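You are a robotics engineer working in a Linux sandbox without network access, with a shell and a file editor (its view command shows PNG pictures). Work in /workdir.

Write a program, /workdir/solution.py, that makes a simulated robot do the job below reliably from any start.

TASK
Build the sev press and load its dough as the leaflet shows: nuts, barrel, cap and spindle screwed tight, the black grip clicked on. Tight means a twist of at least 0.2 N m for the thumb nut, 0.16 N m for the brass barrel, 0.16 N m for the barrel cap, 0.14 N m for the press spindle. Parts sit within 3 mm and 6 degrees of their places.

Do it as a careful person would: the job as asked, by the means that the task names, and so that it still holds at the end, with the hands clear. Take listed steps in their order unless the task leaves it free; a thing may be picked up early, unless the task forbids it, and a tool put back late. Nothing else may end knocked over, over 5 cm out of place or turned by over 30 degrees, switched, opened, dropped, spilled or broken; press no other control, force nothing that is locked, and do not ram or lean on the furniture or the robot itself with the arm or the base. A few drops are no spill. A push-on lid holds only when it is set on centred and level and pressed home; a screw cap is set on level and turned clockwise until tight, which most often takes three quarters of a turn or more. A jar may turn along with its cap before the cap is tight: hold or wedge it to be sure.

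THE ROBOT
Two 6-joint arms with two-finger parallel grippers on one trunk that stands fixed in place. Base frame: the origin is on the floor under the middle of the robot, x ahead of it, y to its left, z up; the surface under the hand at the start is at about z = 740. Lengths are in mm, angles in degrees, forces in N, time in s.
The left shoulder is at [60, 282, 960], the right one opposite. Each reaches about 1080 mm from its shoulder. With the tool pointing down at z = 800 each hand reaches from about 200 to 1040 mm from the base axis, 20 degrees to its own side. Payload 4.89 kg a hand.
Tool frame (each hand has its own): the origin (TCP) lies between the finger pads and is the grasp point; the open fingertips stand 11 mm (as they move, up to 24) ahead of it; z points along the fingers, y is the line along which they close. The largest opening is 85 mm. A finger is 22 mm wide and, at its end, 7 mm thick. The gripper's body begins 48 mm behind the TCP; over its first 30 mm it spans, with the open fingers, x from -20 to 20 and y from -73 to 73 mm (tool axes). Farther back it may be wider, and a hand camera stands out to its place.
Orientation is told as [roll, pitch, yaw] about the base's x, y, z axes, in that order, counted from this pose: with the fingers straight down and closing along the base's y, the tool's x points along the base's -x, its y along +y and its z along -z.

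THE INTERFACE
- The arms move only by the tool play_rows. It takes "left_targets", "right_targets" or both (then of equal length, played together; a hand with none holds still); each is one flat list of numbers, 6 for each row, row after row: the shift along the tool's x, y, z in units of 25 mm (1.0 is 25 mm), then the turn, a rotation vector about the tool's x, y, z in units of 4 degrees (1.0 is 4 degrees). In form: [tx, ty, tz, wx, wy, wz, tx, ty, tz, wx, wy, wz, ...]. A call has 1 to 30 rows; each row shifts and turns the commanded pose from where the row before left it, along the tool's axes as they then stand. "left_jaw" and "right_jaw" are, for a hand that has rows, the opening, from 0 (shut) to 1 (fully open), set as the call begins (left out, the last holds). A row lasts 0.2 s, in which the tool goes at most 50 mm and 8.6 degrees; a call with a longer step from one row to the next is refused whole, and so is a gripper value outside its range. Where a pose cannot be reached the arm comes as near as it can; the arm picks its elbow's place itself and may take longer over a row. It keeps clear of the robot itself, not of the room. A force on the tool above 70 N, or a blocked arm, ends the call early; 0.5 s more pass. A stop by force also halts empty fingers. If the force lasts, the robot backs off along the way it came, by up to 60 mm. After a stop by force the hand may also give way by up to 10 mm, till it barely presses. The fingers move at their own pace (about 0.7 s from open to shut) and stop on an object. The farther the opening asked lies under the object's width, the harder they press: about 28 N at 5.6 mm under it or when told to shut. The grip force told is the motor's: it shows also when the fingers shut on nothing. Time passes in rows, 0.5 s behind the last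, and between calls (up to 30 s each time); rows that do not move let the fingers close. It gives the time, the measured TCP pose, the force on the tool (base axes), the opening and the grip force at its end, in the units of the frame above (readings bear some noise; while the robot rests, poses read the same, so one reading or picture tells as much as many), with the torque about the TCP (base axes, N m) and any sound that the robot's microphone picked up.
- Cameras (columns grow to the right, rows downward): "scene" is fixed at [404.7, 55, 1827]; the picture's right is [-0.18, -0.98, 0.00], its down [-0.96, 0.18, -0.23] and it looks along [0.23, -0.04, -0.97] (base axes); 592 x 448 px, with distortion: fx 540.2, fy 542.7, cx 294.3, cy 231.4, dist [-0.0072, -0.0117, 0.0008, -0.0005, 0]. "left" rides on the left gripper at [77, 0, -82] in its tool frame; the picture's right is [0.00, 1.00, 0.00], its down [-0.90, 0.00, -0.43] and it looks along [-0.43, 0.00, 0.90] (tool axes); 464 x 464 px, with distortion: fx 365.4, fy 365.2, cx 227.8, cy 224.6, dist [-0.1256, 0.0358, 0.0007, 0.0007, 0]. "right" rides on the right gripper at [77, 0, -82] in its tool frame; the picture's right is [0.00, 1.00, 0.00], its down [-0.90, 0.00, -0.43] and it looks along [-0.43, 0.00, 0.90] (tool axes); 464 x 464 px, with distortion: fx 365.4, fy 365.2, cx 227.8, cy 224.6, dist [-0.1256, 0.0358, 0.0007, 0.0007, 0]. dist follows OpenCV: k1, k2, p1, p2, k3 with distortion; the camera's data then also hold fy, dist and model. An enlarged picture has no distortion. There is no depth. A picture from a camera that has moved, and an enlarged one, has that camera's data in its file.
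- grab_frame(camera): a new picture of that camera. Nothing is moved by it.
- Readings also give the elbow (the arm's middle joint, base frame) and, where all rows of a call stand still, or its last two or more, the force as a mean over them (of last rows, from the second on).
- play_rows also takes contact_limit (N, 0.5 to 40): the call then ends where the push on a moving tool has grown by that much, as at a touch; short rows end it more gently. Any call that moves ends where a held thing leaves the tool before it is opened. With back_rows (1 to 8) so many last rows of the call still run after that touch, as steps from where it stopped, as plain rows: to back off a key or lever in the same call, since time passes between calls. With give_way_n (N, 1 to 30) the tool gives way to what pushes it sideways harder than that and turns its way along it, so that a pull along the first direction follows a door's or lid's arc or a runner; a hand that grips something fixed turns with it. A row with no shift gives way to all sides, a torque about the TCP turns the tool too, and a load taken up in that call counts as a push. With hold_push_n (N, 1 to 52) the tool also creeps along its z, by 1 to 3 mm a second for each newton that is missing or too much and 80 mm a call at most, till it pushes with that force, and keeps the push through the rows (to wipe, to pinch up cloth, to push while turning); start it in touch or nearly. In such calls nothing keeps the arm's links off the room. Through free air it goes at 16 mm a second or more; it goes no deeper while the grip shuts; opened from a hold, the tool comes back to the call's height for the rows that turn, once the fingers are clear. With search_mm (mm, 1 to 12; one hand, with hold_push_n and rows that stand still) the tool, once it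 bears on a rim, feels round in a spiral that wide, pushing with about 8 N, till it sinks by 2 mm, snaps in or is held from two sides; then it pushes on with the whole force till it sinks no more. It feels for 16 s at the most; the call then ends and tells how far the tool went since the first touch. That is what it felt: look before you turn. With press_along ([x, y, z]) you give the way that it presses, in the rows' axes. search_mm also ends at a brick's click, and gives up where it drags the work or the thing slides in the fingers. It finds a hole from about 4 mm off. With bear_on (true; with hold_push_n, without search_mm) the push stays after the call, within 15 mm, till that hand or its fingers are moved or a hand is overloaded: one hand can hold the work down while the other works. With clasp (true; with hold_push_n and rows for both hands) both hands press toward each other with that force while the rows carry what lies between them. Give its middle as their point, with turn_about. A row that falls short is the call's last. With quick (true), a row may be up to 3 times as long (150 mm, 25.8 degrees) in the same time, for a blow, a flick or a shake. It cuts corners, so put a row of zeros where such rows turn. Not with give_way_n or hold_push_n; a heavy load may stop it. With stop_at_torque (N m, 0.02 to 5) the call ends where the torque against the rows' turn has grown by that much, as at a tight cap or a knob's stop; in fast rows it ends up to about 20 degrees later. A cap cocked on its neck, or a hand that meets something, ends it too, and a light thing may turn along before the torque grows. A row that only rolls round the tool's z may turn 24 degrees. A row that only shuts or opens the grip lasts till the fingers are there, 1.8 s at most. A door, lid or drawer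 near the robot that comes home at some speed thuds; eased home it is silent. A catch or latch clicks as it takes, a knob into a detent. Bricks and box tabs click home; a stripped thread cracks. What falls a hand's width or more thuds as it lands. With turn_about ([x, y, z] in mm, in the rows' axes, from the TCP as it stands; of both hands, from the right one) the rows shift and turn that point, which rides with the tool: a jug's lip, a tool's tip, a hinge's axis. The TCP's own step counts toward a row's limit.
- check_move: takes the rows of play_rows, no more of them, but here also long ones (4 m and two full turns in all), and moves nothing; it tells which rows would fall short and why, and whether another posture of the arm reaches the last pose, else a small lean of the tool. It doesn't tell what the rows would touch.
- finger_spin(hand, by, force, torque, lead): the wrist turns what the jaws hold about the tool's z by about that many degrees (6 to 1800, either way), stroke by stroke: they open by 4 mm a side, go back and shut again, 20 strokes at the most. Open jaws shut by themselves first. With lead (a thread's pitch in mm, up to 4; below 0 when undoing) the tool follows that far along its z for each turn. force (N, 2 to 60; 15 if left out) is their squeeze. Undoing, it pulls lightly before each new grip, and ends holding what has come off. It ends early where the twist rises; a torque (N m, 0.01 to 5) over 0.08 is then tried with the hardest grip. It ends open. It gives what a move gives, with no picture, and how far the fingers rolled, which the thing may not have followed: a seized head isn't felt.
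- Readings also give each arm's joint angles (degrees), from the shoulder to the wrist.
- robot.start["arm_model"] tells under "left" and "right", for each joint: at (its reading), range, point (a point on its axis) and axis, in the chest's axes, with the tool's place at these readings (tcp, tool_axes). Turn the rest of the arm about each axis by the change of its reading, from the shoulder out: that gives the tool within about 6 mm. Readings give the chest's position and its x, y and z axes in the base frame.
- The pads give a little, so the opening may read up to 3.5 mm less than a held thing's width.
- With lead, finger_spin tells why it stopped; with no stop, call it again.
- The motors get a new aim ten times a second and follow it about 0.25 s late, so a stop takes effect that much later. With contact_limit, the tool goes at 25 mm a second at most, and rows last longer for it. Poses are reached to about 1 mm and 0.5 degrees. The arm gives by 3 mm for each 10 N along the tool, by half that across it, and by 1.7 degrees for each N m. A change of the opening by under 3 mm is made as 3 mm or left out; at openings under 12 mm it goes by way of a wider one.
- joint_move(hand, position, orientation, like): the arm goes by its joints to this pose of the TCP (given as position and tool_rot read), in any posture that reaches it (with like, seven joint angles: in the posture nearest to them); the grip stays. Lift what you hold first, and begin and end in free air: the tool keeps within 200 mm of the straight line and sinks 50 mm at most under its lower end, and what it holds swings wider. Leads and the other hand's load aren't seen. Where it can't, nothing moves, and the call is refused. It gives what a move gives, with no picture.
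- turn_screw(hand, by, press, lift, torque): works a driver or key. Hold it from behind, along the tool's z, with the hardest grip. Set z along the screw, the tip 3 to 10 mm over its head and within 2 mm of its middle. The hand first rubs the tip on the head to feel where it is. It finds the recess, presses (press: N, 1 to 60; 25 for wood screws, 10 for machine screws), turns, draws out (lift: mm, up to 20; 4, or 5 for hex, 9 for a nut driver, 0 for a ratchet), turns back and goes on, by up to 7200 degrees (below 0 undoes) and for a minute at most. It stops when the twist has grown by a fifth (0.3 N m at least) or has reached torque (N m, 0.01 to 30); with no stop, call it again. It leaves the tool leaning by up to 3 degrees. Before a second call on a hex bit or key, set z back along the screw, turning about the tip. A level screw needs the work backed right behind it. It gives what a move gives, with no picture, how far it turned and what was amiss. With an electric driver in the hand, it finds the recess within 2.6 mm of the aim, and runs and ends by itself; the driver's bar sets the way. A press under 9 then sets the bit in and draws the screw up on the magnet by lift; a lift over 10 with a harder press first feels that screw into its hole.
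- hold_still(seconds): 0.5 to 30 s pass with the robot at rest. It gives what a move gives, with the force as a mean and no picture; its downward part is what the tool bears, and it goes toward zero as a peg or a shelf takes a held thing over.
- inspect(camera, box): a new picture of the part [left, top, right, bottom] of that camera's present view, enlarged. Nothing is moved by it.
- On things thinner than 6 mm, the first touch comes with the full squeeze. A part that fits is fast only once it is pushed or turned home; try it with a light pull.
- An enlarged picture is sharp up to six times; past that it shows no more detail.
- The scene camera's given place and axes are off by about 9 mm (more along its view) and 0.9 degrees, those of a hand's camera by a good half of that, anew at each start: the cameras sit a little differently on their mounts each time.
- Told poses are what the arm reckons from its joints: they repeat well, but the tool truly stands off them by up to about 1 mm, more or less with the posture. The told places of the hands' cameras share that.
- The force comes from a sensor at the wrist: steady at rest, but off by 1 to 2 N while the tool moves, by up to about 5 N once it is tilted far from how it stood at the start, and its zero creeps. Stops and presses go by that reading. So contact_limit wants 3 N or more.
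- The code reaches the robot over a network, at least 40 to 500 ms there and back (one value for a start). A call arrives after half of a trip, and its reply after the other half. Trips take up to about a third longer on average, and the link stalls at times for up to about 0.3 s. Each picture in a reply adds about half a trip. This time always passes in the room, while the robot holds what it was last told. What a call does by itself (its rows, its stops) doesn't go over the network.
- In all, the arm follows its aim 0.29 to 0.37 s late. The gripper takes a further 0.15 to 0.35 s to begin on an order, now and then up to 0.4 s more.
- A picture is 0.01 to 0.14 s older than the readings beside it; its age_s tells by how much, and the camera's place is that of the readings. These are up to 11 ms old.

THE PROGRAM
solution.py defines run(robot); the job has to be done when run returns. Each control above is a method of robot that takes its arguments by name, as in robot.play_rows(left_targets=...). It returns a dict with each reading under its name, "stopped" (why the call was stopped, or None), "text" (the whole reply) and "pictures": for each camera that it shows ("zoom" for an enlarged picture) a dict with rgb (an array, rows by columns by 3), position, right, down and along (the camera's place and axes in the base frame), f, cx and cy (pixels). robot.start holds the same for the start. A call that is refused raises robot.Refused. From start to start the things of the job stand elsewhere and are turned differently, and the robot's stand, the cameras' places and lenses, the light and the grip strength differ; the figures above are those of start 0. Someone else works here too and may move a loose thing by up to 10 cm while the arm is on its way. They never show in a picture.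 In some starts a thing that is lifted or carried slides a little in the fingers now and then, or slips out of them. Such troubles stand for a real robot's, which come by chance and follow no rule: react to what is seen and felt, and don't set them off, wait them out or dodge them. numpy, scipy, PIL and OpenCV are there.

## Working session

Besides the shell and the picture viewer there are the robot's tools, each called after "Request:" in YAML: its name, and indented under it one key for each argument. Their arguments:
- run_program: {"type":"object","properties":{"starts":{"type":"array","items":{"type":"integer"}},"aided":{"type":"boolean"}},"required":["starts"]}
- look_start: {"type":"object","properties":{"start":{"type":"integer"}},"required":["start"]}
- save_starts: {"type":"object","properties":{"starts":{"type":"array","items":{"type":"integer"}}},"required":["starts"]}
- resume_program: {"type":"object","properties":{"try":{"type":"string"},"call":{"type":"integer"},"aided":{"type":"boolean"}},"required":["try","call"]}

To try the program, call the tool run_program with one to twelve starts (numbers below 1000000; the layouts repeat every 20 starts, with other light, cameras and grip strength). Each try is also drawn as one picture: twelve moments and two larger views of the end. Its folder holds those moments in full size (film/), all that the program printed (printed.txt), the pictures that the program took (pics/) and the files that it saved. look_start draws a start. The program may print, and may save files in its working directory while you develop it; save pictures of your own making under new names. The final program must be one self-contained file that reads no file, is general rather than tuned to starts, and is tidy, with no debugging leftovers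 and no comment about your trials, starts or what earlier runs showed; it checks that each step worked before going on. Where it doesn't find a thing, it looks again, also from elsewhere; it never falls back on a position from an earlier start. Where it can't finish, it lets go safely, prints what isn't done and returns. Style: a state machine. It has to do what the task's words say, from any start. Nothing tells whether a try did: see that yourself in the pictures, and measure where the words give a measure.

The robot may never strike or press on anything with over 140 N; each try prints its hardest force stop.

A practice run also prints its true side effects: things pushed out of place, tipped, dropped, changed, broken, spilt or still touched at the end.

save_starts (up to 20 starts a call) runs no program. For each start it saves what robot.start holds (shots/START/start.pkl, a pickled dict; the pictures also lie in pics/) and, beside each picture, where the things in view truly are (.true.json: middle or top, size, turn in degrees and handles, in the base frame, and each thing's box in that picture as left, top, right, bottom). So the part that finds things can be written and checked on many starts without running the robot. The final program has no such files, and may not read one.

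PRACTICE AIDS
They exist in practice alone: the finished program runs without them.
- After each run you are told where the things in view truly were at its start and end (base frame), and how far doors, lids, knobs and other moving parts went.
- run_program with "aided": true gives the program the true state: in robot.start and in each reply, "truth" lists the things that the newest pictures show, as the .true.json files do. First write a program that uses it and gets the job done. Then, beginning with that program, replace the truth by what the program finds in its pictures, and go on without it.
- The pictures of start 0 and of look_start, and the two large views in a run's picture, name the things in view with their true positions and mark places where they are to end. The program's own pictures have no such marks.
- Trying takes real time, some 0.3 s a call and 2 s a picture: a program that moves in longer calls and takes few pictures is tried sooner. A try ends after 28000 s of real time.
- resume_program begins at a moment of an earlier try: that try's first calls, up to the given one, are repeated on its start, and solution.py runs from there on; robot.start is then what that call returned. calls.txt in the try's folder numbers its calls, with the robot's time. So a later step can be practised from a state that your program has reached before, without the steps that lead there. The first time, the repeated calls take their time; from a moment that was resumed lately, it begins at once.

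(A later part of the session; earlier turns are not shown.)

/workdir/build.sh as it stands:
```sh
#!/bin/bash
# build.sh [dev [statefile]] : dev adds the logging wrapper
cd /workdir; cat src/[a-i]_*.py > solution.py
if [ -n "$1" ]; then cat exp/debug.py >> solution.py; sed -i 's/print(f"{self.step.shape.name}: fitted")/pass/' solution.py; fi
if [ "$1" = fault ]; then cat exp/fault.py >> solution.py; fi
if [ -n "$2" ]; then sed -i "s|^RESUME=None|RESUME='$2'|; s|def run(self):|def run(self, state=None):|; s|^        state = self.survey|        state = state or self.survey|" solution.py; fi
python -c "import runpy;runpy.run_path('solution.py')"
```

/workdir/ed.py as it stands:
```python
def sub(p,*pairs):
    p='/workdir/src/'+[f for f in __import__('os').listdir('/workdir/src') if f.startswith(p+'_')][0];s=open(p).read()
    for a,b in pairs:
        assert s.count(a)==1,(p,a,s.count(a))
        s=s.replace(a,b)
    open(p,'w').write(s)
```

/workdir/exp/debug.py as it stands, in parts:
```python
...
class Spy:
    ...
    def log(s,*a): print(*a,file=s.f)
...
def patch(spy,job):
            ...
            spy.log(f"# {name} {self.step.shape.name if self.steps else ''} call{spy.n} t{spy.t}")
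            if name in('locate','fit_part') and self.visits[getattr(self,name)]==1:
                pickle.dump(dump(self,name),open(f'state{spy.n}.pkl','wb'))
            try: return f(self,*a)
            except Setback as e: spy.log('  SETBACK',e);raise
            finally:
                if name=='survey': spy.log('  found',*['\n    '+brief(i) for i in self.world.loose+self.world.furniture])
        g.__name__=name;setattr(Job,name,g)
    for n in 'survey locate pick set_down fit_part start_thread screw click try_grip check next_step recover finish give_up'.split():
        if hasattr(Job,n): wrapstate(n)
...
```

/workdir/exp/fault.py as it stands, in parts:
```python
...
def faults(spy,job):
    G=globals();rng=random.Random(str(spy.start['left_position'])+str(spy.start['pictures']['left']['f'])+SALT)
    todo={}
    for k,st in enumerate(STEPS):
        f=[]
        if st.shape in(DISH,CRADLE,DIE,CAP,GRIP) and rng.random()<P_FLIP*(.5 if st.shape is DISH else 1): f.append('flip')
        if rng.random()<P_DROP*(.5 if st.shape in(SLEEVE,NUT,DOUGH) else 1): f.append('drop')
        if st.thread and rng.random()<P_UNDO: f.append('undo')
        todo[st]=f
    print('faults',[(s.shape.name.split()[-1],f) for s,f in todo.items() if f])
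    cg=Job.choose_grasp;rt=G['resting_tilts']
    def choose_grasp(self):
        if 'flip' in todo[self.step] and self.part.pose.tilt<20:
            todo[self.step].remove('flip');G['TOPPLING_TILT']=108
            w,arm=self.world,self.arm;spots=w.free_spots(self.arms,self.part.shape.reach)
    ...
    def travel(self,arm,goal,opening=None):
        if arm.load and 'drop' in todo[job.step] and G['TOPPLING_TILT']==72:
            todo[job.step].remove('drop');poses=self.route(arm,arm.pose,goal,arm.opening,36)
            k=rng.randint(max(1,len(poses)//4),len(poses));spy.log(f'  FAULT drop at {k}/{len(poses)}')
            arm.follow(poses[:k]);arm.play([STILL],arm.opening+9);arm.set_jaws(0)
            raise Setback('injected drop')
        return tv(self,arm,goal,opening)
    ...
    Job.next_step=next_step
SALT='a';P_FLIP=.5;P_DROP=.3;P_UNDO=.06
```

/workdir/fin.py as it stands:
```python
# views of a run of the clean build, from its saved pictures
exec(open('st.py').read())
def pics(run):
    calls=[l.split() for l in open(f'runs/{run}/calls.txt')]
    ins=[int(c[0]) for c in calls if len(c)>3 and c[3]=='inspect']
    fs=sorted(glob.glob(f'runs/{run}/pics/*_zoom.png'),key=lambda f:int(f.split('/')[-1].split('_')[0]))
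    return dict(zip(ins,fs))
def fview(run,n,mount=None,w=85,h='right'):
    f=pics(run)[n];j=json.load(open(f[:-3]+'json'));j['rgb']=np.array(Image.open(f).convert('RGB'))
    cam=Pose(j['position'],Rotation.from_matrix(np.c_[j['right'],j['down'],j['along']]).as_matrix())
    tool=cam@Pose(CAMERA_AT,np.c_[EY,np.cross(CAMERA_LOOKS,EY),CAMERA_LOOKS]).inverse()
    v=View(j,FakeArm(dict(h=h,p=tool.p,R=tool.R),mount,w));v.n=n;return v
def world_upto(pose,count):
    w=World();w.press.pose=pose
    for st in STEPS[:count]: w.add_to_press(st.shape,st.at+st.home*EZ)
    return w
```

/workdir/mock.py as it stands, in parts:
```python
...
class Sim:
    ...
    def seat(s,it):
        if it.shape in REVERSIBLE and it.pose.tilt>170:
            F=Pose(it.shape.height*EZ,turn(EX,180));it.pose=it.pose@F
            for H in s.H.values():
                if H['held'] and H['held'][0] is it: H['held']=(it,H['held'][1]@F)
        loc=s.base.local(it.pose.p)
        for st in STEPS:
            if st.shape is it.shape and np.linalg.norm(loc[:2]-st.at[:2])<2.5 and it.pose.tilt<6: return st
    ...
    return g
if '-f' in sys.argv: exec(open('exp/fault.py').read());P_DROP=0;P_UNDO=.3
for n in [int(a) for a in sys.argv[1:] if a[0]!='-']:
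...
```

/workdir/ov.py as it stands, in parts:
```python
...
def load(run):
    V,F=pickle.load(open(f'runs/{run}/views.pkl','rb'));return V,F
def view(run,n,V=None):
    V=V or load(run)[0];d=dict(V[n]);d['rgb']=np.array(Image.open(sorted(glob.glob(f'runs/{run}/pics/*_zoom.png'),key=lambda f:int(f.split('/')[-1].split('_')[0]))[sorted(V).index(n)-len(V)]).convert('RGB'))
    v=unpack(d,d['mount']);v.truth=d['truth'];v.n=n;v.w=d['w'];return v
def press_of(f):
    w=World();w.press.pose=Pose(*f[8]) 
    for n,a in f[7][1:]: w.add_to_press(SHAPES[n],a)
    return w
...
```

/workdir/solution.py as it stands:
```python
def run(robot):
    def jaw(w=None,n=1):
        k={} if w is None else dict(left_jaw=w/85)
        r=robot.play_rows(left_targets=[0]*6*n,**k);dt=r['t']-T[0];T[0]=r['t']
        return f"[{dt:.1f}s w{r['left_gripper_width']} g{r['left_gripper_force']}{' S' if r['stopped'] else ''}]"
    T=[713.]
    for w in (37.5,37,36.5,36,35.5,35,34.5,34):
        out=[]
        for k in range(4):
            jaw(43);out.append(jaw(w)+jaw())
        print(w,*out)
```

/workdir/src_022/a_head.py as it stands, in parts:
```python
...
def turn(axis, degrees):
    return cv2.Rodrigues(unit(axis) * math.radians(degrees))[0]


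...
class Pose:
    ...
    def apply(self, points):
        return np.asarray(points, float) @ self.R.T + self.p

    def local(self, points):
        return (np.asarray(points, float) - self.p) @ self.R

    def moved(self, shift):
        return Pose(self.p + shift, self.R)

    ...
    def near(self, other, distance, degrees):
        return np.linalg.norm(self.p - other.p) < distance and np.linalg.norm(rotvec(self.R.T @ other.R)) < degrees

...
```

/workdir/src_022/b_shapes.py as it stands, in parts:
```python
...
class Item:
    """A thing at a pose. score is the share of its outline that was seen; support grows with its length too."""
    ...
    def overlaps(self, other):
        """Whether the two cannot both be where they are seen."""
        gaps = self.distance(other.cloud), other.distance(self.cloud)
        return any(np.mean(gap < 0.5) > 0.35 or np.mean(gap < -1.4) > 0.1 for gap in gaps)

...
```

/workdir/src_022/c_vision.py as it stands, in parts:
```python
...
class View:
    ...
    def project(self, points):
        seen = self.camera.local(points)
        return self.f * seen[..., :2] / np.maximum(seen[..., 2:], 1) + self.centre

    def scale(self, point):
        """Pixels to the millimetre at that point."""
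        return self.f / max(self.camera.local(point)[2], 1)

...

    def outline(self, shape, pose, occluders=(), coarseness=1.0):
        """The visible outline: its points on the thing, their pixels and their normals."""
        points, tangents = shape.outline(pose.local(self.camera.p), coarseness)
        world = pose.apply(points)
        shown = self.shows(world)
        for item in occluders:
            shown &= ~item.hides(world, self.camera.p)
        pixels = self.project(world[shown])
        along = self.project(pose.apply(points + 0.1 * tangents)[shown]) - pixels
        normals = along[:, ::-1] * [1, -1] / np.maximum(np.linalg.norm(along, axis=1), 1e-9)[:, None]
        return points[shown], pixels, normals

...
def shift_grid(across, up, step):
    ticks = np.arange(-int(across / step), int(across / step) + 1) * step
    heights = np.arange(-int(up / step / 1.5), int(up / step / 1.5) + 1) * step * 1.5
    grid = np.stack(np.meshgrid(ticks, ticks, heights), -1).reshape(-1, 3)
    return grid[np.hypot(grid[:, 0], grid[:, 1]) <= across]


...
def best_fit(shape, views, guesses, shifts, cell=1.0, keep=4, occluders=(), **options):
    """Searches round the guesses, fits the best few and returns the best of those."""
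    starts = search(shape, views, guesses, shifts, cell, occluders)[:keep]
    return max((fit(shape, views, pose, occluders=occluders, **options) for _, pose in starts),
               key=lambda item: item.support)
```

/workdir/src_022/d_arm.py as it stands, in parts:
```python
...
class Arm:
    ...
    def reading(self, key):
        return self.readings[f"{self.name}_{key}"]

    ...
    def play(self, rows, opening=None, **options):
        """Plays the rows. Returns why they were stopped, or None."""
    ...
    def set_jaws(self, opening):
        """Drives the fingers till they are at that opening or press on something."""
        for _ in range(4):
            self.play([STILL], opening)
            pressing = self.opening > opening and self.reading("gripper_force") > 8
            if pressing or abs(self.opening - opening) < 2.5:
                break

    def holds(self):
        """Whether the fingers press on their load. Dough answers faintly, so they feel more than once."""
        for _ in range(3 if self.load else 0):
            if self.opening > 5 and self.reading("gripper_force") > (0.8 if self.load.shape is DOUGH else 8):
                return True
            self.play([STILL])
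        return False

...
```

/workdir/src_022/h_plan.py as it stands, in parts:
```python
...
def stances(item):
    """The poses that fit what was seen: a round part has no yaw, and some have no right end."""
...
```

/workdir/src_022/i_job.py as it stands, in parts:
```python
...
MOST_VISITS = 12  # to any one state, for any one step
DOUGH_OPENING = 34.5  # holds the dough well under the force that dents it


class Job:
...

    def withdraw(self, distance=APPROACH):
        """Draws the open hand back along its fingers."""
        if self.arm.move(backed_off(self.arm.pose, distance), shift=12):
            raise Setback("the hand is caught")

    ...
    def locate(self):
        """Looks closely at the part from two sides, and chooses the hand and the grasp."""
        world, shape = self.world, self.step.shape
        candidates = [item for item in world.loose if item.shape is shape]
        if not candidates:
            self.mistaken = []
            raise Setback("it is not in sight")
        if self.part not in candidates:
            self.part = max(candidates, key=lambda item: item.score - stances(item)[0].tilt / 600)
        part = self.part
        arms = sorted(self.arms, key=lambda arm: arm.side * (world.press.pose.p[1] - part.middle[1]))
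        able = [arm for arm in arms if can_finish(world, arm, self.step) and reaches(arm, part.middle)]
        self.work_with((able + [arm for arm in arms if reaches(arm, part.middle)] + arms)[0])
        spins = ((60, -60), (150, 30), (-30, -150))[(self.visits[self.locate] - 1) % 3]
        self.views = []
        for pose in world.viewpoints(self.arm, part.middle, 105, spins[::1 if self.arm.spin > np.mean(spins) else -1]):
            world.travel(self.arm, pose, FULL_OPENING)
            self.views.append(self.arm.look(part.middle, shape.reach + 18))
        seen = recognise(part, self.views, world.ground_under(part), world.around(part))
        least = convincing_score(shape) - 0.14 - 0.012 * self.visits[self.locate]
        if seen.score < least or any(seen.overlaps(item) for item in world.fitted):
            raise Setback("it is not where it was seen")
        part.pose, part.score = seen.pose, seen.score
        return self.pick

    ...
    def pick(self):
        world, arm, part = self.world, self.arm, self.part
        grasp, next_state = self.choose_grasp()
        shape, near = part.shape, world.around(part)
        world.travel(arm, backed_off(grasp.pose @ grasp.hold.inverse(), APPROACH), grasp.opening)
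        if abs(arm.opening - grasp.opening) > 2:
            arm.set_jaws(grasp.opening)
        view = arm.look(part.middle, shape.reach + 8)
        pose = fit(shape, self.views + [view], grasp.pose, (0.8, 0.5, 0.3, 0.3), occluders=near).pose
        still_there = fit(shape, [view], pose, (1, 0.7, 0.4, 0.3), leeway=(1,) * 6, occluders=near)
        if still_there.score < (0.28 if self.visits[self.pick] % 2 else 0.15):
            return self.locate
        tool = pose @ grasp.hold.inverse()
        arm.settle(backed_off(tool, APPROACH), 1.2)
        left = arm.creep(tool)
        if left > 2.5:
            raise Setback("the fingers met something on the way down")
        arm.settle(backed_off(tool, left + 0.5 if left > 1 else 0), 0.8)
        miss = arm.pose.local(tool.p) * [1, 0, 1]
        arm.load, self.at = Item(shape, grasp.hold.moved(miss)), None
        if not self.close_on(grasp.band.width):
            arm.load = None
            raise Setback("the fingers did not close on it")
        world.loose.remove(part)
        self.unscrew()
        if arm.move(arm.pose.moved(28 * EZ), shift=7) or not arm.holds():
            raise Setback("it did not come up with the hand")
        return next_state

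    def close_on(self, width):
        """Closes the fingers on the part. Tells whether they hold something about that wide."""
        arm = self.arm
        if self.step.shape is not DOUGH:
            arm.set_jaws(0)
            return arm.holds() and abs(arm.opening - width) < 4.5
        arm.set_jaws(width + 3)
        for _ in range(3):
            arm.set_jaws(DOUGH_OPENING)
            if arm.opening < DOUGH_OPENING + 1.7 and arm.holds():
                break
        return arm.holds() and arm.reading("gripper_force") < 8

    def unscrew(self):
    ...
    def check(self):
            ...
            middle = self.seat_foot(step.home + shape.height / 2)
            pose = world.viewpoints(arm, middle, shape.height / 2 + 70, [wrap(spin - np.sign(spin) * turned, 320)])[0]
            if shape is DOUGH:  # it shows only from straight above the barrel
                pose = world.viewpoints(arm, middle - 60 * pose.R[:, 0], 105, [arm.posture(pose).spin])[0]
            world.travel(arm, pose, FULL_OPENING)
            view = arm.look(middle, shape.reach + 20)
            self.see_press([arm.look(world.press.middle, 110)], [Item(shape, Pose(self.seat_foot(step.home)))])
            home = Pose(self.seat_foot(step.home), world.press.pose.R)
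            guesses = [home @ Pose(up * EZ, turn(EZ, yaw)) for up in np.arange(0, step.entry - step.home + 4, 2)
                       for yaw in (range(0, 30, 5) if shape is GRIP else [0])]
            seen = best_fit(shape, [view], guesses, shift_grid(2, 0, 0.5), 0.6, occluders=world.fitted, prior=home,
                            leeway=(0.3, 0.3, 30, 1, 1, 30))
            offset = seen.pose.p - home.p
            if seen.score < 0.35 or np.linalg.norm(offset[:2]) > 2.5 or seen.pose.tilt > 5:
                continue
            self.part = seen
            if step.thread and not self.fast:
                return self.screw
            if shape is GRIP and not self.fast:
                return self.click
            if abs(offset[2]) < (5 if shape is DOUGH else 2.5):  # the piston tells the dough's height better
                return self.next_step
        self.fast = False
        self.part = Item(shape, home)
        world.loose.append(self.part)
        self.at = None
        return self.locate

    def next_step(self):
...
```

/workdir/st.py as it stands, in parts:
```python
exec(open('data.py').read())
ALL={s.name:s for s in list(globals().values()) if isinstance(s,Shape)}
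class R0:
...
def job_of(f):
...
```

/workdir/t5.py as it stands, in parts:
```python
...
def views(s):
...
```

Request:
resume_program:
  try: "021_start66"
  call: 421

```text
start 66: the program ran to its end; ended at 825 s after 96 calls; force stops 0; side effects: sev dough is still touched; picture: runs/024_start66/film.png
truly, at the start (base frame, mm): press base middle [739.0, 143.0, 774.0], turned -18.0 degrees; catch dish middle [815.0, 310.0, 761.0], turned -90.0 degrees; leg sleeve middle [748.0, 562.0, 748.0], turned 1.0 degrees; leg sleeve middle [711.0, 390.0, 770.0], turned -10.0 degrees; leg sleeve middle [702.0, 513.0, 770.0], turned -75.0 degrees; three-armed cradle middle [795.0, 445.0, 764.0], turned -90.0 degrees; steel die middle [635.0, -45.0, 755.0], turned -90.0 degrees; dough roll middle [775.0, -256.0, 768.0], turned 59.0 degrees; white piston middle [725.0, -45.0, 760.0], turned -90.0 degrees; thumb nut middle [625.0, 290.0, 756.0], turned -90.0 degrees; thumb nut middle [625.0, 350.0, 756.0], turned -90.0 degrees; thumb nut middle [627.0, 476.0, 756.0], turned 118.0 degrees; brass barrel middle [809.0, -137.0, 782.0], turned -84.0 degrees; barrel cap middle [640.0, -135.0, 759.0], turned -90.0 degrees; press spindle middle [827.0, 60.0, 751.0], turned -61.0 degrees; black hand grip middle [547.0, -140.0, 753.0], turned -28.0 degrees
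truly, at the end (base frame, mm): press base middle [740.0, 142.0, 774.0], turned -19.0 degrees; catch dish middle [740.0, 142.0, 764.0], turned -77.0 degrees; leg sleeve middle [760.0, 198.0, 773.0], turned 108.0 degrees; leg sleeve middle [682.0, 131.0, 773.0], turned -38.0 degrees; leg sleeve middle [779.0, 97.0, 773.0], turned -103.0 degrees; three-armed cradle middle [751.0, 130.0, 801.0], turned -139.0 degrees; steel die middle [741.0, 142.0, 808.0], turned -74.0 degrees; dough roll middle [561.0, 99.0, 759.0], turned 84.0 degrees; white piston middle [725.0, -45.0, 760.0], turned -90.0 degrees; thumb nut middle [760.0, 198.0, 809.0], turned -107.0 degrees; thumb nut middle [779.0, 96.0, 809.0], turned -112.0 degrees; thumb nut middle [681.0, 130.0, 809.0], turned 72.0 degrees; brass barrel middle [741.0, 141.0, 835.0], turned -66.0 degrees; barrel cap middle [640.0, -135.0, 759.0], turned -90.0 degrees; press spindle middle [827.0, 60.0, 751.0], turned -61.0 degrees; black hand grip middle [547.0, -140.0, 753.0], turned -28.0 degrees
37.5 [1.3s w38.4 g0.3][0.8s w38.1 g1.0] [1.3s w37.1 g0.8][0.8s w37.1 g0.1] [1.2s w37.7 g0.3][0.9s w37.7 g0.0] [1.3s w37.7 g0.8][0.8s w37.7 g1.0]
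37 [1.3s w36.7 g0.8][0.8s w36.7 g0.4] [1.2s w37.1 g0.5][0.9s w37.1 g0.3] [1.1s w37.1 g0.7][0.8s w37.1 g0.9] [1.5s w37.7 g1.0][0.8s w37.7 g0.3]
36.5 [1.2s w36.7 g0.3][0.9s w36.7 g1.0] [1.1s w36.7 g1.0][0.9s w36.7 g0.3] [2.1s w36.7 g0.0 S][0.8s w37.1 g0.8] [1.2s w36.4 g1.5][0.9s w36.4 g0.8]
36 [1.9s w34.7 g1.7][0.9s w34.7 g2.1] [1.2s w36.0 g0.5][0.9s w36.0 g1.3] [1.3s w36.4 g0.9][0.8s w36.4 g0.7] [2.0s w36.4 g0.0 S][0.8s w36.7 g0.7]
35.5 [1.3s w36.0 g1.1][0.8s w36.0 g1.7] [1.8s w45.6 g1.0 S][1.7s w36.4 g0.9] [1.2s w35.7 g0.7][0.9s w35.7 g1.5] [1.3s w36.0 g0.7][0.8s w36.0 g1.6]
35 [1.2s w35.4 g1.9][0.9s w35.4 g1.9] [1.2s w35.7 g1.0][0.8s w35.7 g0.9] [1.3s w34.3 g2.1][0.8s w34.3 g2.0] [2.0s w38.1 g0.0][0.5s w35.4 g1.5 S]
34.5 [1.2s w34.7 g1.2][0.9s w34.7 g1.2] [1.1s w35.4 g1.5][0.8s w35.4 g1.4] [1.3s w30.9 g23.5][0.8s w35.4 g0.5 S] [1.2s w34.7 g1.4][0.9s w34.7 g1.1]
34 [1.9s w34.3 g1.6 S][0.9s w34.3 g1.1] [1.3s w34.3 g1.4][0.8s w34.3 g1.7] [2.0s w34.3 g1.4 S][0.9s w34.0 g1.2] [1.3s w34.3 g1.4][0.9s w34.3 g1.0]
```

```bash
cd /workdir && python - <<'E'
from ed import sub
sub('d',
('''    def holds(self):
''','''    def resting_squeeze(self):
        """The grip force once the fingers stand still; on a soft thing they may overshoot and come back."""
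        for _ in range(5):
            opening, force = self.opening, self.reading("gripper_force")
            self.play([STILL])
            if abs(self.opening - opening) < 0.5:
                break
        return (force + self.reading("gripper_force")) / 2

    def holds(self):
'''))
sub('c',
('''    def outline(self, shape, pose, occluders=(), coarseness=1.0):
''','''    def mottling(self, point, radius):
        """How much the brightness varies within that radius (mm) of the point, as a share of its mean."""
        size = round(2 * radius * self.scale(point))
        patch = cv2.getRectSubPix(self.image.sum(2), (size, size), self.project(point).tolist())
        return np.std(patch - cv2.GaussianBlur(patch, (0, 0), size / 8)) / patch.mean()

    def outline(self, shape, pose, occluders=(), coarseness=1.0):
'''))
sub('i',
('''DOUGH_OPENING = 34.5  # holds the dough well under the force that dents it
''','''DOUGH_OPENINGS = (34.5, 33.5, 32.5)  # these hold it well under the force that spoils it; the last two if dented
'''),
('''        arm.set_jaws(width + 3)
        for _ in range(3):
            arm.set_jaws(DOUGH_OPENING)
            if arm.opening < DOUGH_OPENING + 1.7 and arm.holds():
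                break
        return arm.holds() and arm.reading("gripper_force") < 8
''','''        for opening in DOUGH_OPENINGS:
            arm.set_jaws(width + 3)
            arm.set_jaws(opening)
            if arm.resting_squeeze() > 1.3:
                break
        return arm.holds() and arm.reading("gripper_force") < 8
'''),
('''        arm.load, self.at = Item(shape, grasp.hold.moved(miss)), None
''','''        arm.load, self.at, self.fast = Item(shape, grasp.hold.moved(miss)), None, False
'''),
('''        if seen.score < least or any(seen.overlaps(item) for item in world.fitted):
''','''        if seen.score > least and self.is_home(seen):
            world.loose.remove(part)
            self.part, self.at = seen, self.seat_axis()
            return self.once_seated()
        if seen.score < least or any(seen.overlaps(item) for item in world.fitted):
'''),
('''    def withdraw(self, distance=APPROACH):
''','''    def seat_axis(self):
        """Where over the base the seat's axis was last seen."""
        return self.step.at + next(at for shape, at in self.world.built if shape is self.step.seat) * [1, 1, 0]

    def is_home(self, seen):
        """Whether the part, as seen, is where it is to end."""
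        pose = stances(seen)[0]
        offset = self.world.press.pose.local(pose.p) - self.seat_axis()
        return np.linalg.norm(offset[:2]) < 3 and abs(offset[2] - self.step.home) < 2.5 and pose.tilt < 6

    def once_seated(self):
        """The state that follows when the part is on its seat."""
        if self.step.thread and not self.fast:
            return self.screw
        return self.click if self.step.shape is GRIP and not self.fast else self.next_step

    def withdraw(self, distance=APPROACH):
'''),
('''            guesses = [home @ Pose(up * EZ, turn(EZ, yaw)) for up in np.arange(0, step.entry - step.home + 4, 2)
                       for yaw in (range(0, 30, 5) if shape is GRIP else [0])]
            seen = best_fit(shape, [view], guesses, shift_grid(2, 0, 0.5), 0.6, occluders=world.fitted, prior=home,
                            leeway=(0.3, 0.3, 30, 1, 1, 30))
            offset = seen.pose.p - home.p
            if seen.score < 0.35 or np.linalg.norm(offset[:2]) > 2.5 or seen.pose.tilt > 5:
                continue
            self.part = seen
            if step.thread and not self.fast:
                return self.screw
            if shape is GRIP and not self.fast:
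                return self.click
            if abs(offset[2]) < (5 if shape is DOUGH else 2.5):  # the piston tells the dough's height better
                return self.next_step
        self.fast = False
        self.part = Item(shape, home)
        world.loose.append(self.part)
        self.at = None
        return self.locate
''','''            self.part = self.see_dough(view, home) if shape is DOUGH else self.see_seated(view, home)
            offset, next_state = self.part.pose.p - home.p, self.once_seated()
            seated = self.part.score > 0.35 and np.linalg.norm(offset[:2]) < 2.5 and self.part.pose.tilt < 5
            if seated and (abs(offset[2]) < 2.5 or next_state != self.next_step):
                return next_state
        self.part, self.at = Item(shape, home), None
        world.loose.append(self.part)
        return self.locate

    def see_seated(self, view, home):
        """The part on its seat's axis, as far down as it has gone."""
        step = self.step
        guesses = [home @ Pose(up * EZ, turn(EZ, yaw)) for up in np.arange(0, step.entry - step.home + 4, 2)
                   for yaw in (range(0, 30, 5) if step.shape is GRIP else [0])]
        return best_fit(step.shape, [view], guesses, shift_grid(2, 0, 0.5), 0.6, occluders=self.world.fitted,
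                        prior=home, leeway=(0.3, 0.3, 30, 1, 1, 30))

    def see_dough(self, view, home):
        """The dough deep in the barrel. It may be dented, and counts as seen only if it hides the die's holes."""
        seen = best_fit(DOUGH, [view], [home], shift_grid(2, 0, 0.5), 0.6, occluders=self.world.fitted, prior=home,
                        leeway=(0.2, 0.2, 0.3, 0.3, 0.3, 30))
        seen.score *= view.mottling(home.apply(DOUGH.height * EZ), 9) < 0.03
        return seen
'''))
E
cat > t37.py <<'E'
exec(open('fin.py').read())
import re
def test(name,v,w,home):
    job=Job.__new__(Job);job.world=w
    s=job.see_dough(v,home)
    s2=best_fit(DOUGH,[v],[home],shift_grid(2,0,.5),.6,occluders=w.fitted,prior=home,leeway=(.2,.2,.3,.3,.3,30))
    print(name,f'{s2.score:.2f}',(s.pose.p-home.p).round(1),f'tilt{s.pose.tilt:.1f}',f'mottle {v.mottling(home.apply(38*EZ),9):.4f}')
for d in sorted(glob.glob('runs/0*/log.txt')):
    run=d.split('/')[1]
    if int(run[:3])<17 or not os.path.exists(f'runs/{run}/views.pkl'): continue
    V,F=load(run)
    for f in F:
        if f[0] in('check','see_dough') and f[3]=='dough roll':
            w=press_of(f);at=[a for n,a in f[7] if n=='brass barrel'][0]*[1,1,0]
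            test(f'{run} {f[2]}',view(run,f[2][0],V),w,Pose(w.press.pose.apply(at+65*EZ),w.press.pose.R))
m=pickle.load(open('v/m101.pkl','rb'))
for n,p in ((430,[752.9,145.9,740]),(433,[752.7,145.5,739.8]),(436,[752.4,145.8,739.7])):
    w=world_upto(Pose(p,turn(EZ,32)),10);test(f'101 {n}',fview('022_start101',n,m),w,Pose(w.press.pose.apply(65*EZ),w.press.pose.R))
v=fview('022_start101',418,m);print('empty, oblique',v.mottling(w.press.pose.apply(65*EZ),6))
E
python t37.py; sed -n '70,140p' exp/debug.py
```

```text
017_start32 [371] 0.69 [ 0.9 -0.3  0.5] tilt1.3 mottle 0.0226
017_start36 [376] 0.55 [-0.9  0.2 -0.1] tilt1.1 mottle 0.0271
017_start38 [459] 0.73 [ 0.9 -0.7  0.7] tilt1.4 mottle 0.0092
018_start21 [423] 0.67 [-1.2  0.1  0.7] tilt1.1 mottle 0.0076
018_start23 [376] 0.51 [ 0.6 -0.1  0.1] tilt0.9 mottle 0.0226
018_start24 [373] 0.67 [-0.   0.9  0.6] tilt0.9 mottle 0.0181
018_start27 [378] 0.71 [0.8 0.6 0.6] tilt1.2 mottle 0.0266
018_start28 [404] 0.74 [-0.6  0.3  0.6] tilt0.8 mottle 0.0295
018_start29 [503] 0.74 [-0.7 -0.2  0.5] tilt0.8 mottle 0.0175
018_start30 [387] 0.75 [-1.  -0.2  0.7] tilt1.0 mottle 0.0066
018_start33 [369] 0.71 [-0.6  0.2  0.5] tilt0.8 mottle 0.0241
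018_start34 [379] 0.75 [ 0.8 -0.6  0.2] tilt1.2 mottle 0.0180
019_start37 [726] 0.70 [-1.  -0.6  0.3] tilt1.5 mottle 0.0118
019_start48 [473] 0.74 [ 1.  -0.1  0.5] tilt1.2 mottle 0.0119
021_start62 [417] 0.73 [-0.2 -0.3  0.6] tilt0.6 mottle 0.0214
021_start65 [370] 0.66 [-0.6  0.8  0.3] tilt1.3 mottle 0.0285
021_start66 [472] 0.55 [-1.1  0.1  0.2] tilt1.2 mottle 0.0076
021_start66 [475] 0.54 [-0.9  0.1 -0.1] tilt1.2 mottle 0.0104
021_start68 [376] 0.75 [ 0.5 -0.7  0.4] tilt1.1 mottle 0.0113
021_start70 [384] 0.63 [0.3 0.9 0.6] tilt1.0 mottle 0.0061
021_start71 [412] 0.77 [0.5 0.9 0.6] tilt1.0 mottle 0.0174
021_start75 [441] 0.65 [0.1 1.  0.4] tilt0.8 mottle 0.0078
021_start77 [420] 0.64 [-0.9  0.2  0.2] tilt1.1 mottle 0.0207
021_start79 [457] 0.71 [-0.   0.8  0.4] tilt0.9 mottle 0.0190
021_start80 [465] 0.74 [-0.2 -0.7  0.4] tilt0.9 mottle 0.0169
101 430 0.49 [-0.7 -0.5  0.3] tilt1.1 mottle 0.0068
101 433 0.52 [-0.7 -0.5 -0. ] tilt1.2 mottle 0.0082
101 436 0.47 [-0.7 -0.5  0.4] tilt1.1 mottle 0.0112
empty, oblique 0.19226141
def dump(job,state):
    w=job.world;I=lambda i:i and (i.shape.name,i.pose.p,i.pose.R,i.score)
    return dict(state=state,built=[(s.name,a) for s,a in w.built],press=(w.press.pose.p,w.press.pose.R),loose=[I(i) for i in w.loose],furniture=[I(i) for i in w.furniture],
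      cloths=vars(w.cloths),left=len(job.steps),arm=job.arm.name,parked=[a.name for a in job.parked],mounts=[a.mount for a in job.arms],load=I(job.arm.load),
      start={k:job.robot.start[k] for k in('arm_model','chest position')},lens={a.name:{**a.lens,'rgb':np.zeros((464,464,0))} for a in job.arms},readings={k:v for k,v in job.arm.readings.items() if k!='pictures'})
def run(robot):
    spy=Spy(robot);state=None
    if RESUME:
        D=pickle.load(open(RESUME,'rb'));spy.n=int(RESUME.split('state')[-1][:-4])
        spy.start={**D['readings'],**robot.start,**D['start'],'pictures':D['lens']}
    job=Job(spy);patch(spy,job)
    if 'faults' in globals() and not RESUME: faults(spy,job)
    if RESUME:
        I=lambda t:t and Item(ALL[t[0]],Pose(t[1],t[2]),t[3]);w=job.world
        w.press.pose=Pose(*D['press'])
        for n,a in D['built'][1:]: w.add_to_press(ALL[n],a)
        w.loose,w.furniture=list(map(I,D['loose'])),list(map(I,D['furniture']));w.cloths=Heaps.__new__(Heaps);vars(w.cloths).update(D['cloths'])
        job.steps=job.steps[-D['left']:];A={a.name:a for a in job.arms};job.arm=A[D['arm']];job.parked={A[n] for n in D['parked']};job.calibrated=True
        for a,m in zip(job.arms,D['mounts']): a.mount=m
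        job.arm.load=I(D['load']);state=getattr(job,D['state'])
    try: job.run(state) if state else job.run()
    except Exception: print(traceback.format_exc(limit=-3));spy.log(traceback.format_exc())
    finally: pickle.dump((VIEWS,FITS),open('views.pkl','wb'));print('time',spy.t,'calls',spy.n)
```

```bash
cd /workdir && python - <<'E'
from ed import sub
sub('c',
('''        """How much the brightness varies within that radius (mm) of the point, as a share of its mean."""
        size = round(2 * radius * self.scale(point))
        patch = cv2.getRectSubPix(self.image.sum(2), (size, size), self.project(point).tolist())
        return np.std(patch - cv2.GaussianBlur(patch, (0, 0), size / 8)) / patch.mean()
''','''        """How much the brightness varies from millimetre to millimetre round the point, as a share of its mean."""
        scale = self.scale(point)
        patch = cv2.getRectSubPix(self.image.sum(2), (round(2 * radius * scale),) * 2, self.project(point).tolist())
        fine, coarse = (cv2.GaussianBlur(patch, (0, 0), blur * scale) for blur in (0.3, 2.0))
        return np.std(fine - coarse) / patch.mean()
'''))
sub('i',("EZ), 9) < 0.03","EZ), 9) < 0.04"))
E
python t37.py | awk '{print $NF}' | tr '\n' ' '
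sed -i 's/fit_part start_thread/fit_part start_thread/' exp/debug.py
./build.sh dev /workdir/runs/021_start66/state397.pkl
python - <<'E'
s=open('/workdir/solution.py').read()
s=s.replace("job.arm.load=I(D['load']);state=getattr(job,D['state'])","job.arm.load=I(D['load']);job.at=job.seat_axis();state=job.check")
s=s.replace("DOUGH_OPENINGS = (34.5,","DOUGH_OPENINGS = (31,")
s=s.replace("""        arm.set_jaws(width + 3)
            arm.set_jaws(opening)
            if arm.resting_squeeze() > 1.3:""","""        arm.set_jaws(width + 3)
            arm.set_jaws(opening)
            if arm.resting_squeeze() > 1.3 and opening>32:""")
s=s.replace("        seen.score *= view","        print('mottle',view.mottling(home.apply(DOUGH.height * EZ), 9),seen.score)\n        seen.score *= view")
open('/workdir/solution.py','w').write(s)
E
grep -n "opening>32" solution.py
```

```text
0.0179 0.0185 0.0073 0.0058 0.0162 0.0148 0.0198 0.0214 0.0142 0.0053 0.0165 0.0138 0.0084 0.0094 0.0165 0.0194 0.0062 0.0084 0.0090 0.0050 0.0133 0.0061 0.0144 0.0134 0.0127 0.0054 0.0067 0.0087 0.18120974 1740:            if arm.resting_squeeze() > 1.3 and opening>32:
```

Request:
resume_program:
  try: "021_start66"
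  call: 397

```text
start 66: the program ran to its end; ended at 1064 s after 224 calls; force stops 0; side effects: none; picture: runs/025_start66/film.png
truly, at the start (base frame, mm): press base middle [739.0, 143.0, 774.0], turned -18.0 degrees; catch dish middle [815.0, 310.0, 761.0], turned -90.0 degrees; leg sleeve middle [748.0, 562.0, 748.0], turned 1.0 degrees; leg sleeve middle [711.0, 390.0, 770.0], turned -10.0 degrees; leg sleeve middle [702.0, 513.0, 770.0], turned -75.0 degrees; three-armed cradle middle [795.0, 445.0, 764.0], turned -90.0 degrees; steel die middle [635.0, -45.0, 755.0], turned -90.0 degrees; dough roll middle [775.0, -256.0, 768.0], turned 59.0 degrees; white piston middle [725.0, -45.0, 760.0], turned -90.0 degrees; thumb nut middle [625.0, 290.0, 756.0], turned -90.0 degrees; thumb nut middle [625.0, 350.0, 756.0], turned -90.0 degrees; thumb nut middle [627.0, 476.0, 756.0], turned 118.0 degrees; brass barrel middle [809.0, -137.0, 782.0], turned -84.0 degrees; barrel cap middle [640.0, -135.0, 759.0], turned -90.0 degrees; press spindle middle [827.0, 60.0, 751.0], turned -61.0 degrees; black hand grip middle [547.0, -140.0, 753.0], turned -28.0 degrees
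truly, at the end (base frame, mm): press base middle [740.0, 142.0, 774.0], turned -19.0 degrees; catch dish middle [740.0, 142.0, 764.0], turned -77.0 degrees; leg sleeve middle [760.0, 198.0, 773.0], turned 108.0 degrees; leg sleeve middle [682.0, 131.0, 773.0], turned -38.0 degrees; leg sleeve middle [779.0, 97.0, 773.0], turned -103.0 degrees; three-armed cradle middle [751.0, 130.0, 801.0], turned -139.0 degrees; thumb nut middle [760.0, 198.0, 809.0], turned -107.0 degrees; thumb nut middle [779.0, 96.0, 809.0], turned -112.0 degrees; thumb nut middle [681.0, 131.0, 809.0], turned 72.0 degrees; brass barrel middle [741.0, 141.0, 835.0], turned -66.0 degrees; barrel cap middle [741.0, 141.0, 871.0], turned -73.0 degrees; press spindle middle [741.0, 141.0, 900.0], turned -21.0 degrees; black hand grip middle [741.0, 141.0, 937.0], turned -3.0 degrees; yellow t-shirt middle [683.0, -491.0, 772.0], its own corners (two of the hem, then the upper outer ends) [[604.0, -495.0, 741.0], [676.0, -487.0, 741.0], [732.0, -589.0, 741.0], [628.0, -414.0, 741.0]], the middle of its top edge [767.0, -514.0, 745.0], 21% lying open; leg board middle [730.0, 395.0, 748.0], turned -90.0 degrees
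mottle 0.08926144 0.2466718297521703
mottle 0.08014614 0.28668384231463767
mottle 0.08552257 0.22381710650607545
dough roll: it is not where it was seen
mottle 0.005823213 0.6620648195724137
The press is built and loaded.
time 1063.6 calls 621
```

```bash
cd /workdir; grep -v "^   [0-9]" runs/025_start66/log.txt | cut -c1-150 | head -50; grep -n "jaw=3[1-4]" -A1 runs/025_start66/log.txt | cut -c1-190; python tw.py 025_start66
```

```text
# check dough roll call397 t0
  > see_press.best_fit v[400] press sc0.52 su125 p[741.3, 141.2, 740.5] tilt0.1 yaw100.8
  > see_dough.best_fit v[399] dough roll sc0.25 su-2 p[742.2, 141.8, 805.4] tilt1.1 yaw100.8
  > see_press.best_fit v[403] press sc0.60 su189 p[741.2, 140.9, 740.1] tilt0.0 yaw101.0
  > see_dough.best_fit v[402] dough roll sc0.29 su2 p[741.9, 140.5, 805.3] tilt0.5 yaw101.0
  > see_press.best_fit v[406] press sc0.59 su180 p[741.2, 140.9, 740.2] tilt0.1 yaw100.9
  > see_dough.best_fit v[405] dough roll sc0.22 su-4 p[741.9, 140.7, 805.2] tilt0.4 yaw100.9
# locate dough roll call406 t679.8
  > locate.recognise v[409, 411] dough roll sc0.42 su26 p[735.0, 135.3, 844.9] tilt162.3 yaw90.0
  SETBACK it is not where it was seen
# recover dough roll call411 t689.4
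# survey dough roll call412 t695.0
  found 
    barrel cap sc0.49 su117 p[641.1, -134.8, 752.1] tilt4.2 yaw-0.0 
    black hand grip sc0.71 su296 p[548.4, -141.5, 738.2] tilt3.1 yaw1.6 
    dough roll sc0.54 su137 p[775.5, -256.3, 789.1] tilt177.3 yaw180.0 
    white piston sc0.74 su198 p[725.5, -44.7, 771.1] tilt178.2 yaw-180.0 
    press spindle sc0.57 su176 p[803.3, 38.6, 743.1] tilt79.0 yaw40.0 
    board sc0.72 su312 p[730.1, 394.9, 739.6] tilt0.1 yaw0.0 
    board sc0.74 su344 p[731.1, -135.7, 739.8] tilt0.0 yaw0.1 
    cradle rails sc1.00 su0 p[730.1, 394.9, 739.6] tilt0.1 yaw0.0 
    spindle holder sc1.00 su0 p[731.1, -134.7, 739.8] tilt0.0 yaw0.1 
    leaflet sc1.00 su0 p[890.6, 129.6, 739.7] tilt30.0 yaw0.0 
    wall sc1.00 su0 p[1073.6, 129.6, 739.7] tilt0.0 yaw0.0
# locate dough roll call437 t713.6
  > locate.recognise v[440, 442] dough roll sc0.78 su142 p[775.9, -256.9, 789.5] tilt179.9 yaw180.0
# pick dough roll call442 t752.0
  > grasp None
  > grasp tool0 lean0 Band(width=38, height=30, depth=6) pad[ 0.   0.  16.7] open52
  > pick.fit v[440, 442, 444] dough roll sc0.79 su212 p[776.2, -257.0, 751.5] tilt0.1 yaw-158.7
  > pick.fit v[444] dough roll sc0.76 su79 p[776.6, -257.1, 751.5] tilt0.2 yaw-158.7
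# set_down dough roll call452 t765.7
# locate dough roll call457 t775.5
  > locate.recognise v[460, 462] dough roll sc0.78 su139 p[558.5, 100.1, 778.6] tilt179.9 yaw180.0
# pick dough roll call462 t786.4
  > grasp tool0 lean0 Band(width=38, height=30, depth=6) pad[ 0.   0.  16.7] open52
  > pick.fit v[460, 462, 464] dough roll sc0.81 su210 p[558.6, 100.0, 740.6] tilt0.1 yaw29.7
  > pick.fit v[464] dough roll sc0.77 su79 p[558.9, 100.0, 740.6] tilt0.2 yaw29.7
# fit_part dough roll call472 t800.6
  > see_press.best_fit v[475, 474] press sc0.66 su428 p[740.9, 141.5, 739.3] tilt0.2 yaw100.8
  > see_seat.fit v[474] brass barrel sc0.72 su104 p[741.6, 141.2, 802.3] tilt0.0 yaw100.8
# check dough roll call482 t815.5
  > see_press.best_fit v[485] press sc0.67 su216 p[741.0, 141.7, 739.6] tilt0.1 yaw100.7
  > see_dough.best_fit v[484] dough roll sc0.66 su51 p[741.8, 140.4, 805.1] tilt1.1 yaw100.7
# next_step dough roll call485 t817.1
# locate white piston call485 t817.1
  > locate.recognise v[488, 490] white piston sc0.75 su158 p[725.9, -45.5, 750.8] tilt0.3 yaw0.0
# pick white piston call490 t828.7
  > grasp tool0 lean0 Band(width=41, height=16.5, depth=4) pad[ 0.   0.  18.3] open55
  > pick.fit v[488, 490, 492] white piston sc0.78 su244 p[725.8, -45.4, 750.5] tilt0.3 yaw162.9
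62:   447 t760.0 r n1 jaw=31 p[776.7, -256.7, 799.5] r[0.1, 0.1, 141.2] F[1.9, -0.9, 3.0] T[0.13, 0.13, 0.02] w33.3 g5.1   
63-   448 t760.9 r n1  p[776.6, -256.7, 799.5] r[0.1, 0.1, 141.2] F[2.1, -1.0, 2.9] T[0.13, 0.13, 0.02] w33.3 g4.8   
--
65:   450 t763.4 r n1 jaw=33.5 p[776.8, -256.6, 798.9] r[0.1, 0.2, 141.2] F[1.4, -0.6, 2.0] T[0.06, 0.09, 0.04] w34.7 g2.6   
66-   451 t764.2 r n1  p[776.8, -256.6, 798.9] r[0.1, 0.2, 141.2] F[1.8, -0.9, 2.3] T[0.13, 0.12, 0.03] w34.7 g3.4   
--
85:   467 t794.1 l n1 jaw=31 p[558.5, 100.5, 788.3] r[0.2, 0.1, -165.0] F[0.9, -0.8, 1.6] T[0.08, 0.09, 0.03] w32.6 g5.3   
86-   468 t794.9 l n1  p[558.4, 100.5, 788.3] r[0.2, 0.2, -165.0] F[0.8, -0.3, 2.2] T[0.08, 0.09, 0.02] w32.6 g6.1   
--
88:   470 t798.3 l n1 jaw=33.5 p[558.0, 99.4, 787.7] r[-0.2, -0.1, -165.0] F[0.2, 0.3, 3.0] T[0.07, 0.04, 0.0] w34.3 g3.9   
89-   471 t799.1 l n1  p[558.0, 99.4, 787.7] r[-0.2, -0.1, -165.0] F[-0.4, -0.1, 2.9] T[0.05, 0.01, 0.01] w34.3 g3.5   
025_start66 cap rise0.0 7 -22 30 /625 | spindle rise5.3 nostop | spindle rise-0.2 6 -20 25 28 /1276 | snap@hold=35
    least: {'see_press': (0.52, 'press'), 'see_dough': (0.22, 'roll'), 'locate': (0.42, 'roll'), 'pick': (0.65, 'spindle'), 'pick1': (0.59, 'spindle'), 'see_seat': (0.58, 'spindle'), 'see_load': (0.6, 'grip'), 'see_seated': (0.66, 'spindle')}
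```

```bash
cd /workdir && rm -rf src_026 && cp -r src src_026 && python - <<'E'
s=open('exp/fault.py').read()
s=s.replace("k=rng.randint(max(1,len(poses)//4),len(poses))","near=[i for i,p in enumerate(poses) if np.linalg.norm((p.p-goal.p)[:2])<90];k=rng.choice(near+near[-1:]*2)+1")
s=s.replace("SALT='a';P_FLIP=.5;P_DROP=.3;P_UNDO=.06","SALT='b';P_FLIP=.08;P_DROP=.24;P_UNDO=0")
s=s.replace("P_DROP*(.5 if st.shape in(SLEEVE,NUT,DOUGH) else 1)","P_DROP*(.6 if st.shape in(SLEEVE,NUT) else 1 if k<8 else 1.4)")
open('exp/fault.py','w').write(s)
E
./build.sh fault && (timeout 500 python mock.py 4 2>&1 | tail -5)
```

```text
                         ~~~~~~~~~~~~^^^
  File "/workdir/mock.py", line 6, in layout_items
    K=found(s);fur=[i for i in K if i.shape in(BOARD,HOLDER,RAILS,LEAFLET)]
  File "<string>", line 34, in found
FileNotFoundError: [Errno 2] No such file or directory: 'v/found4.pkl'
```

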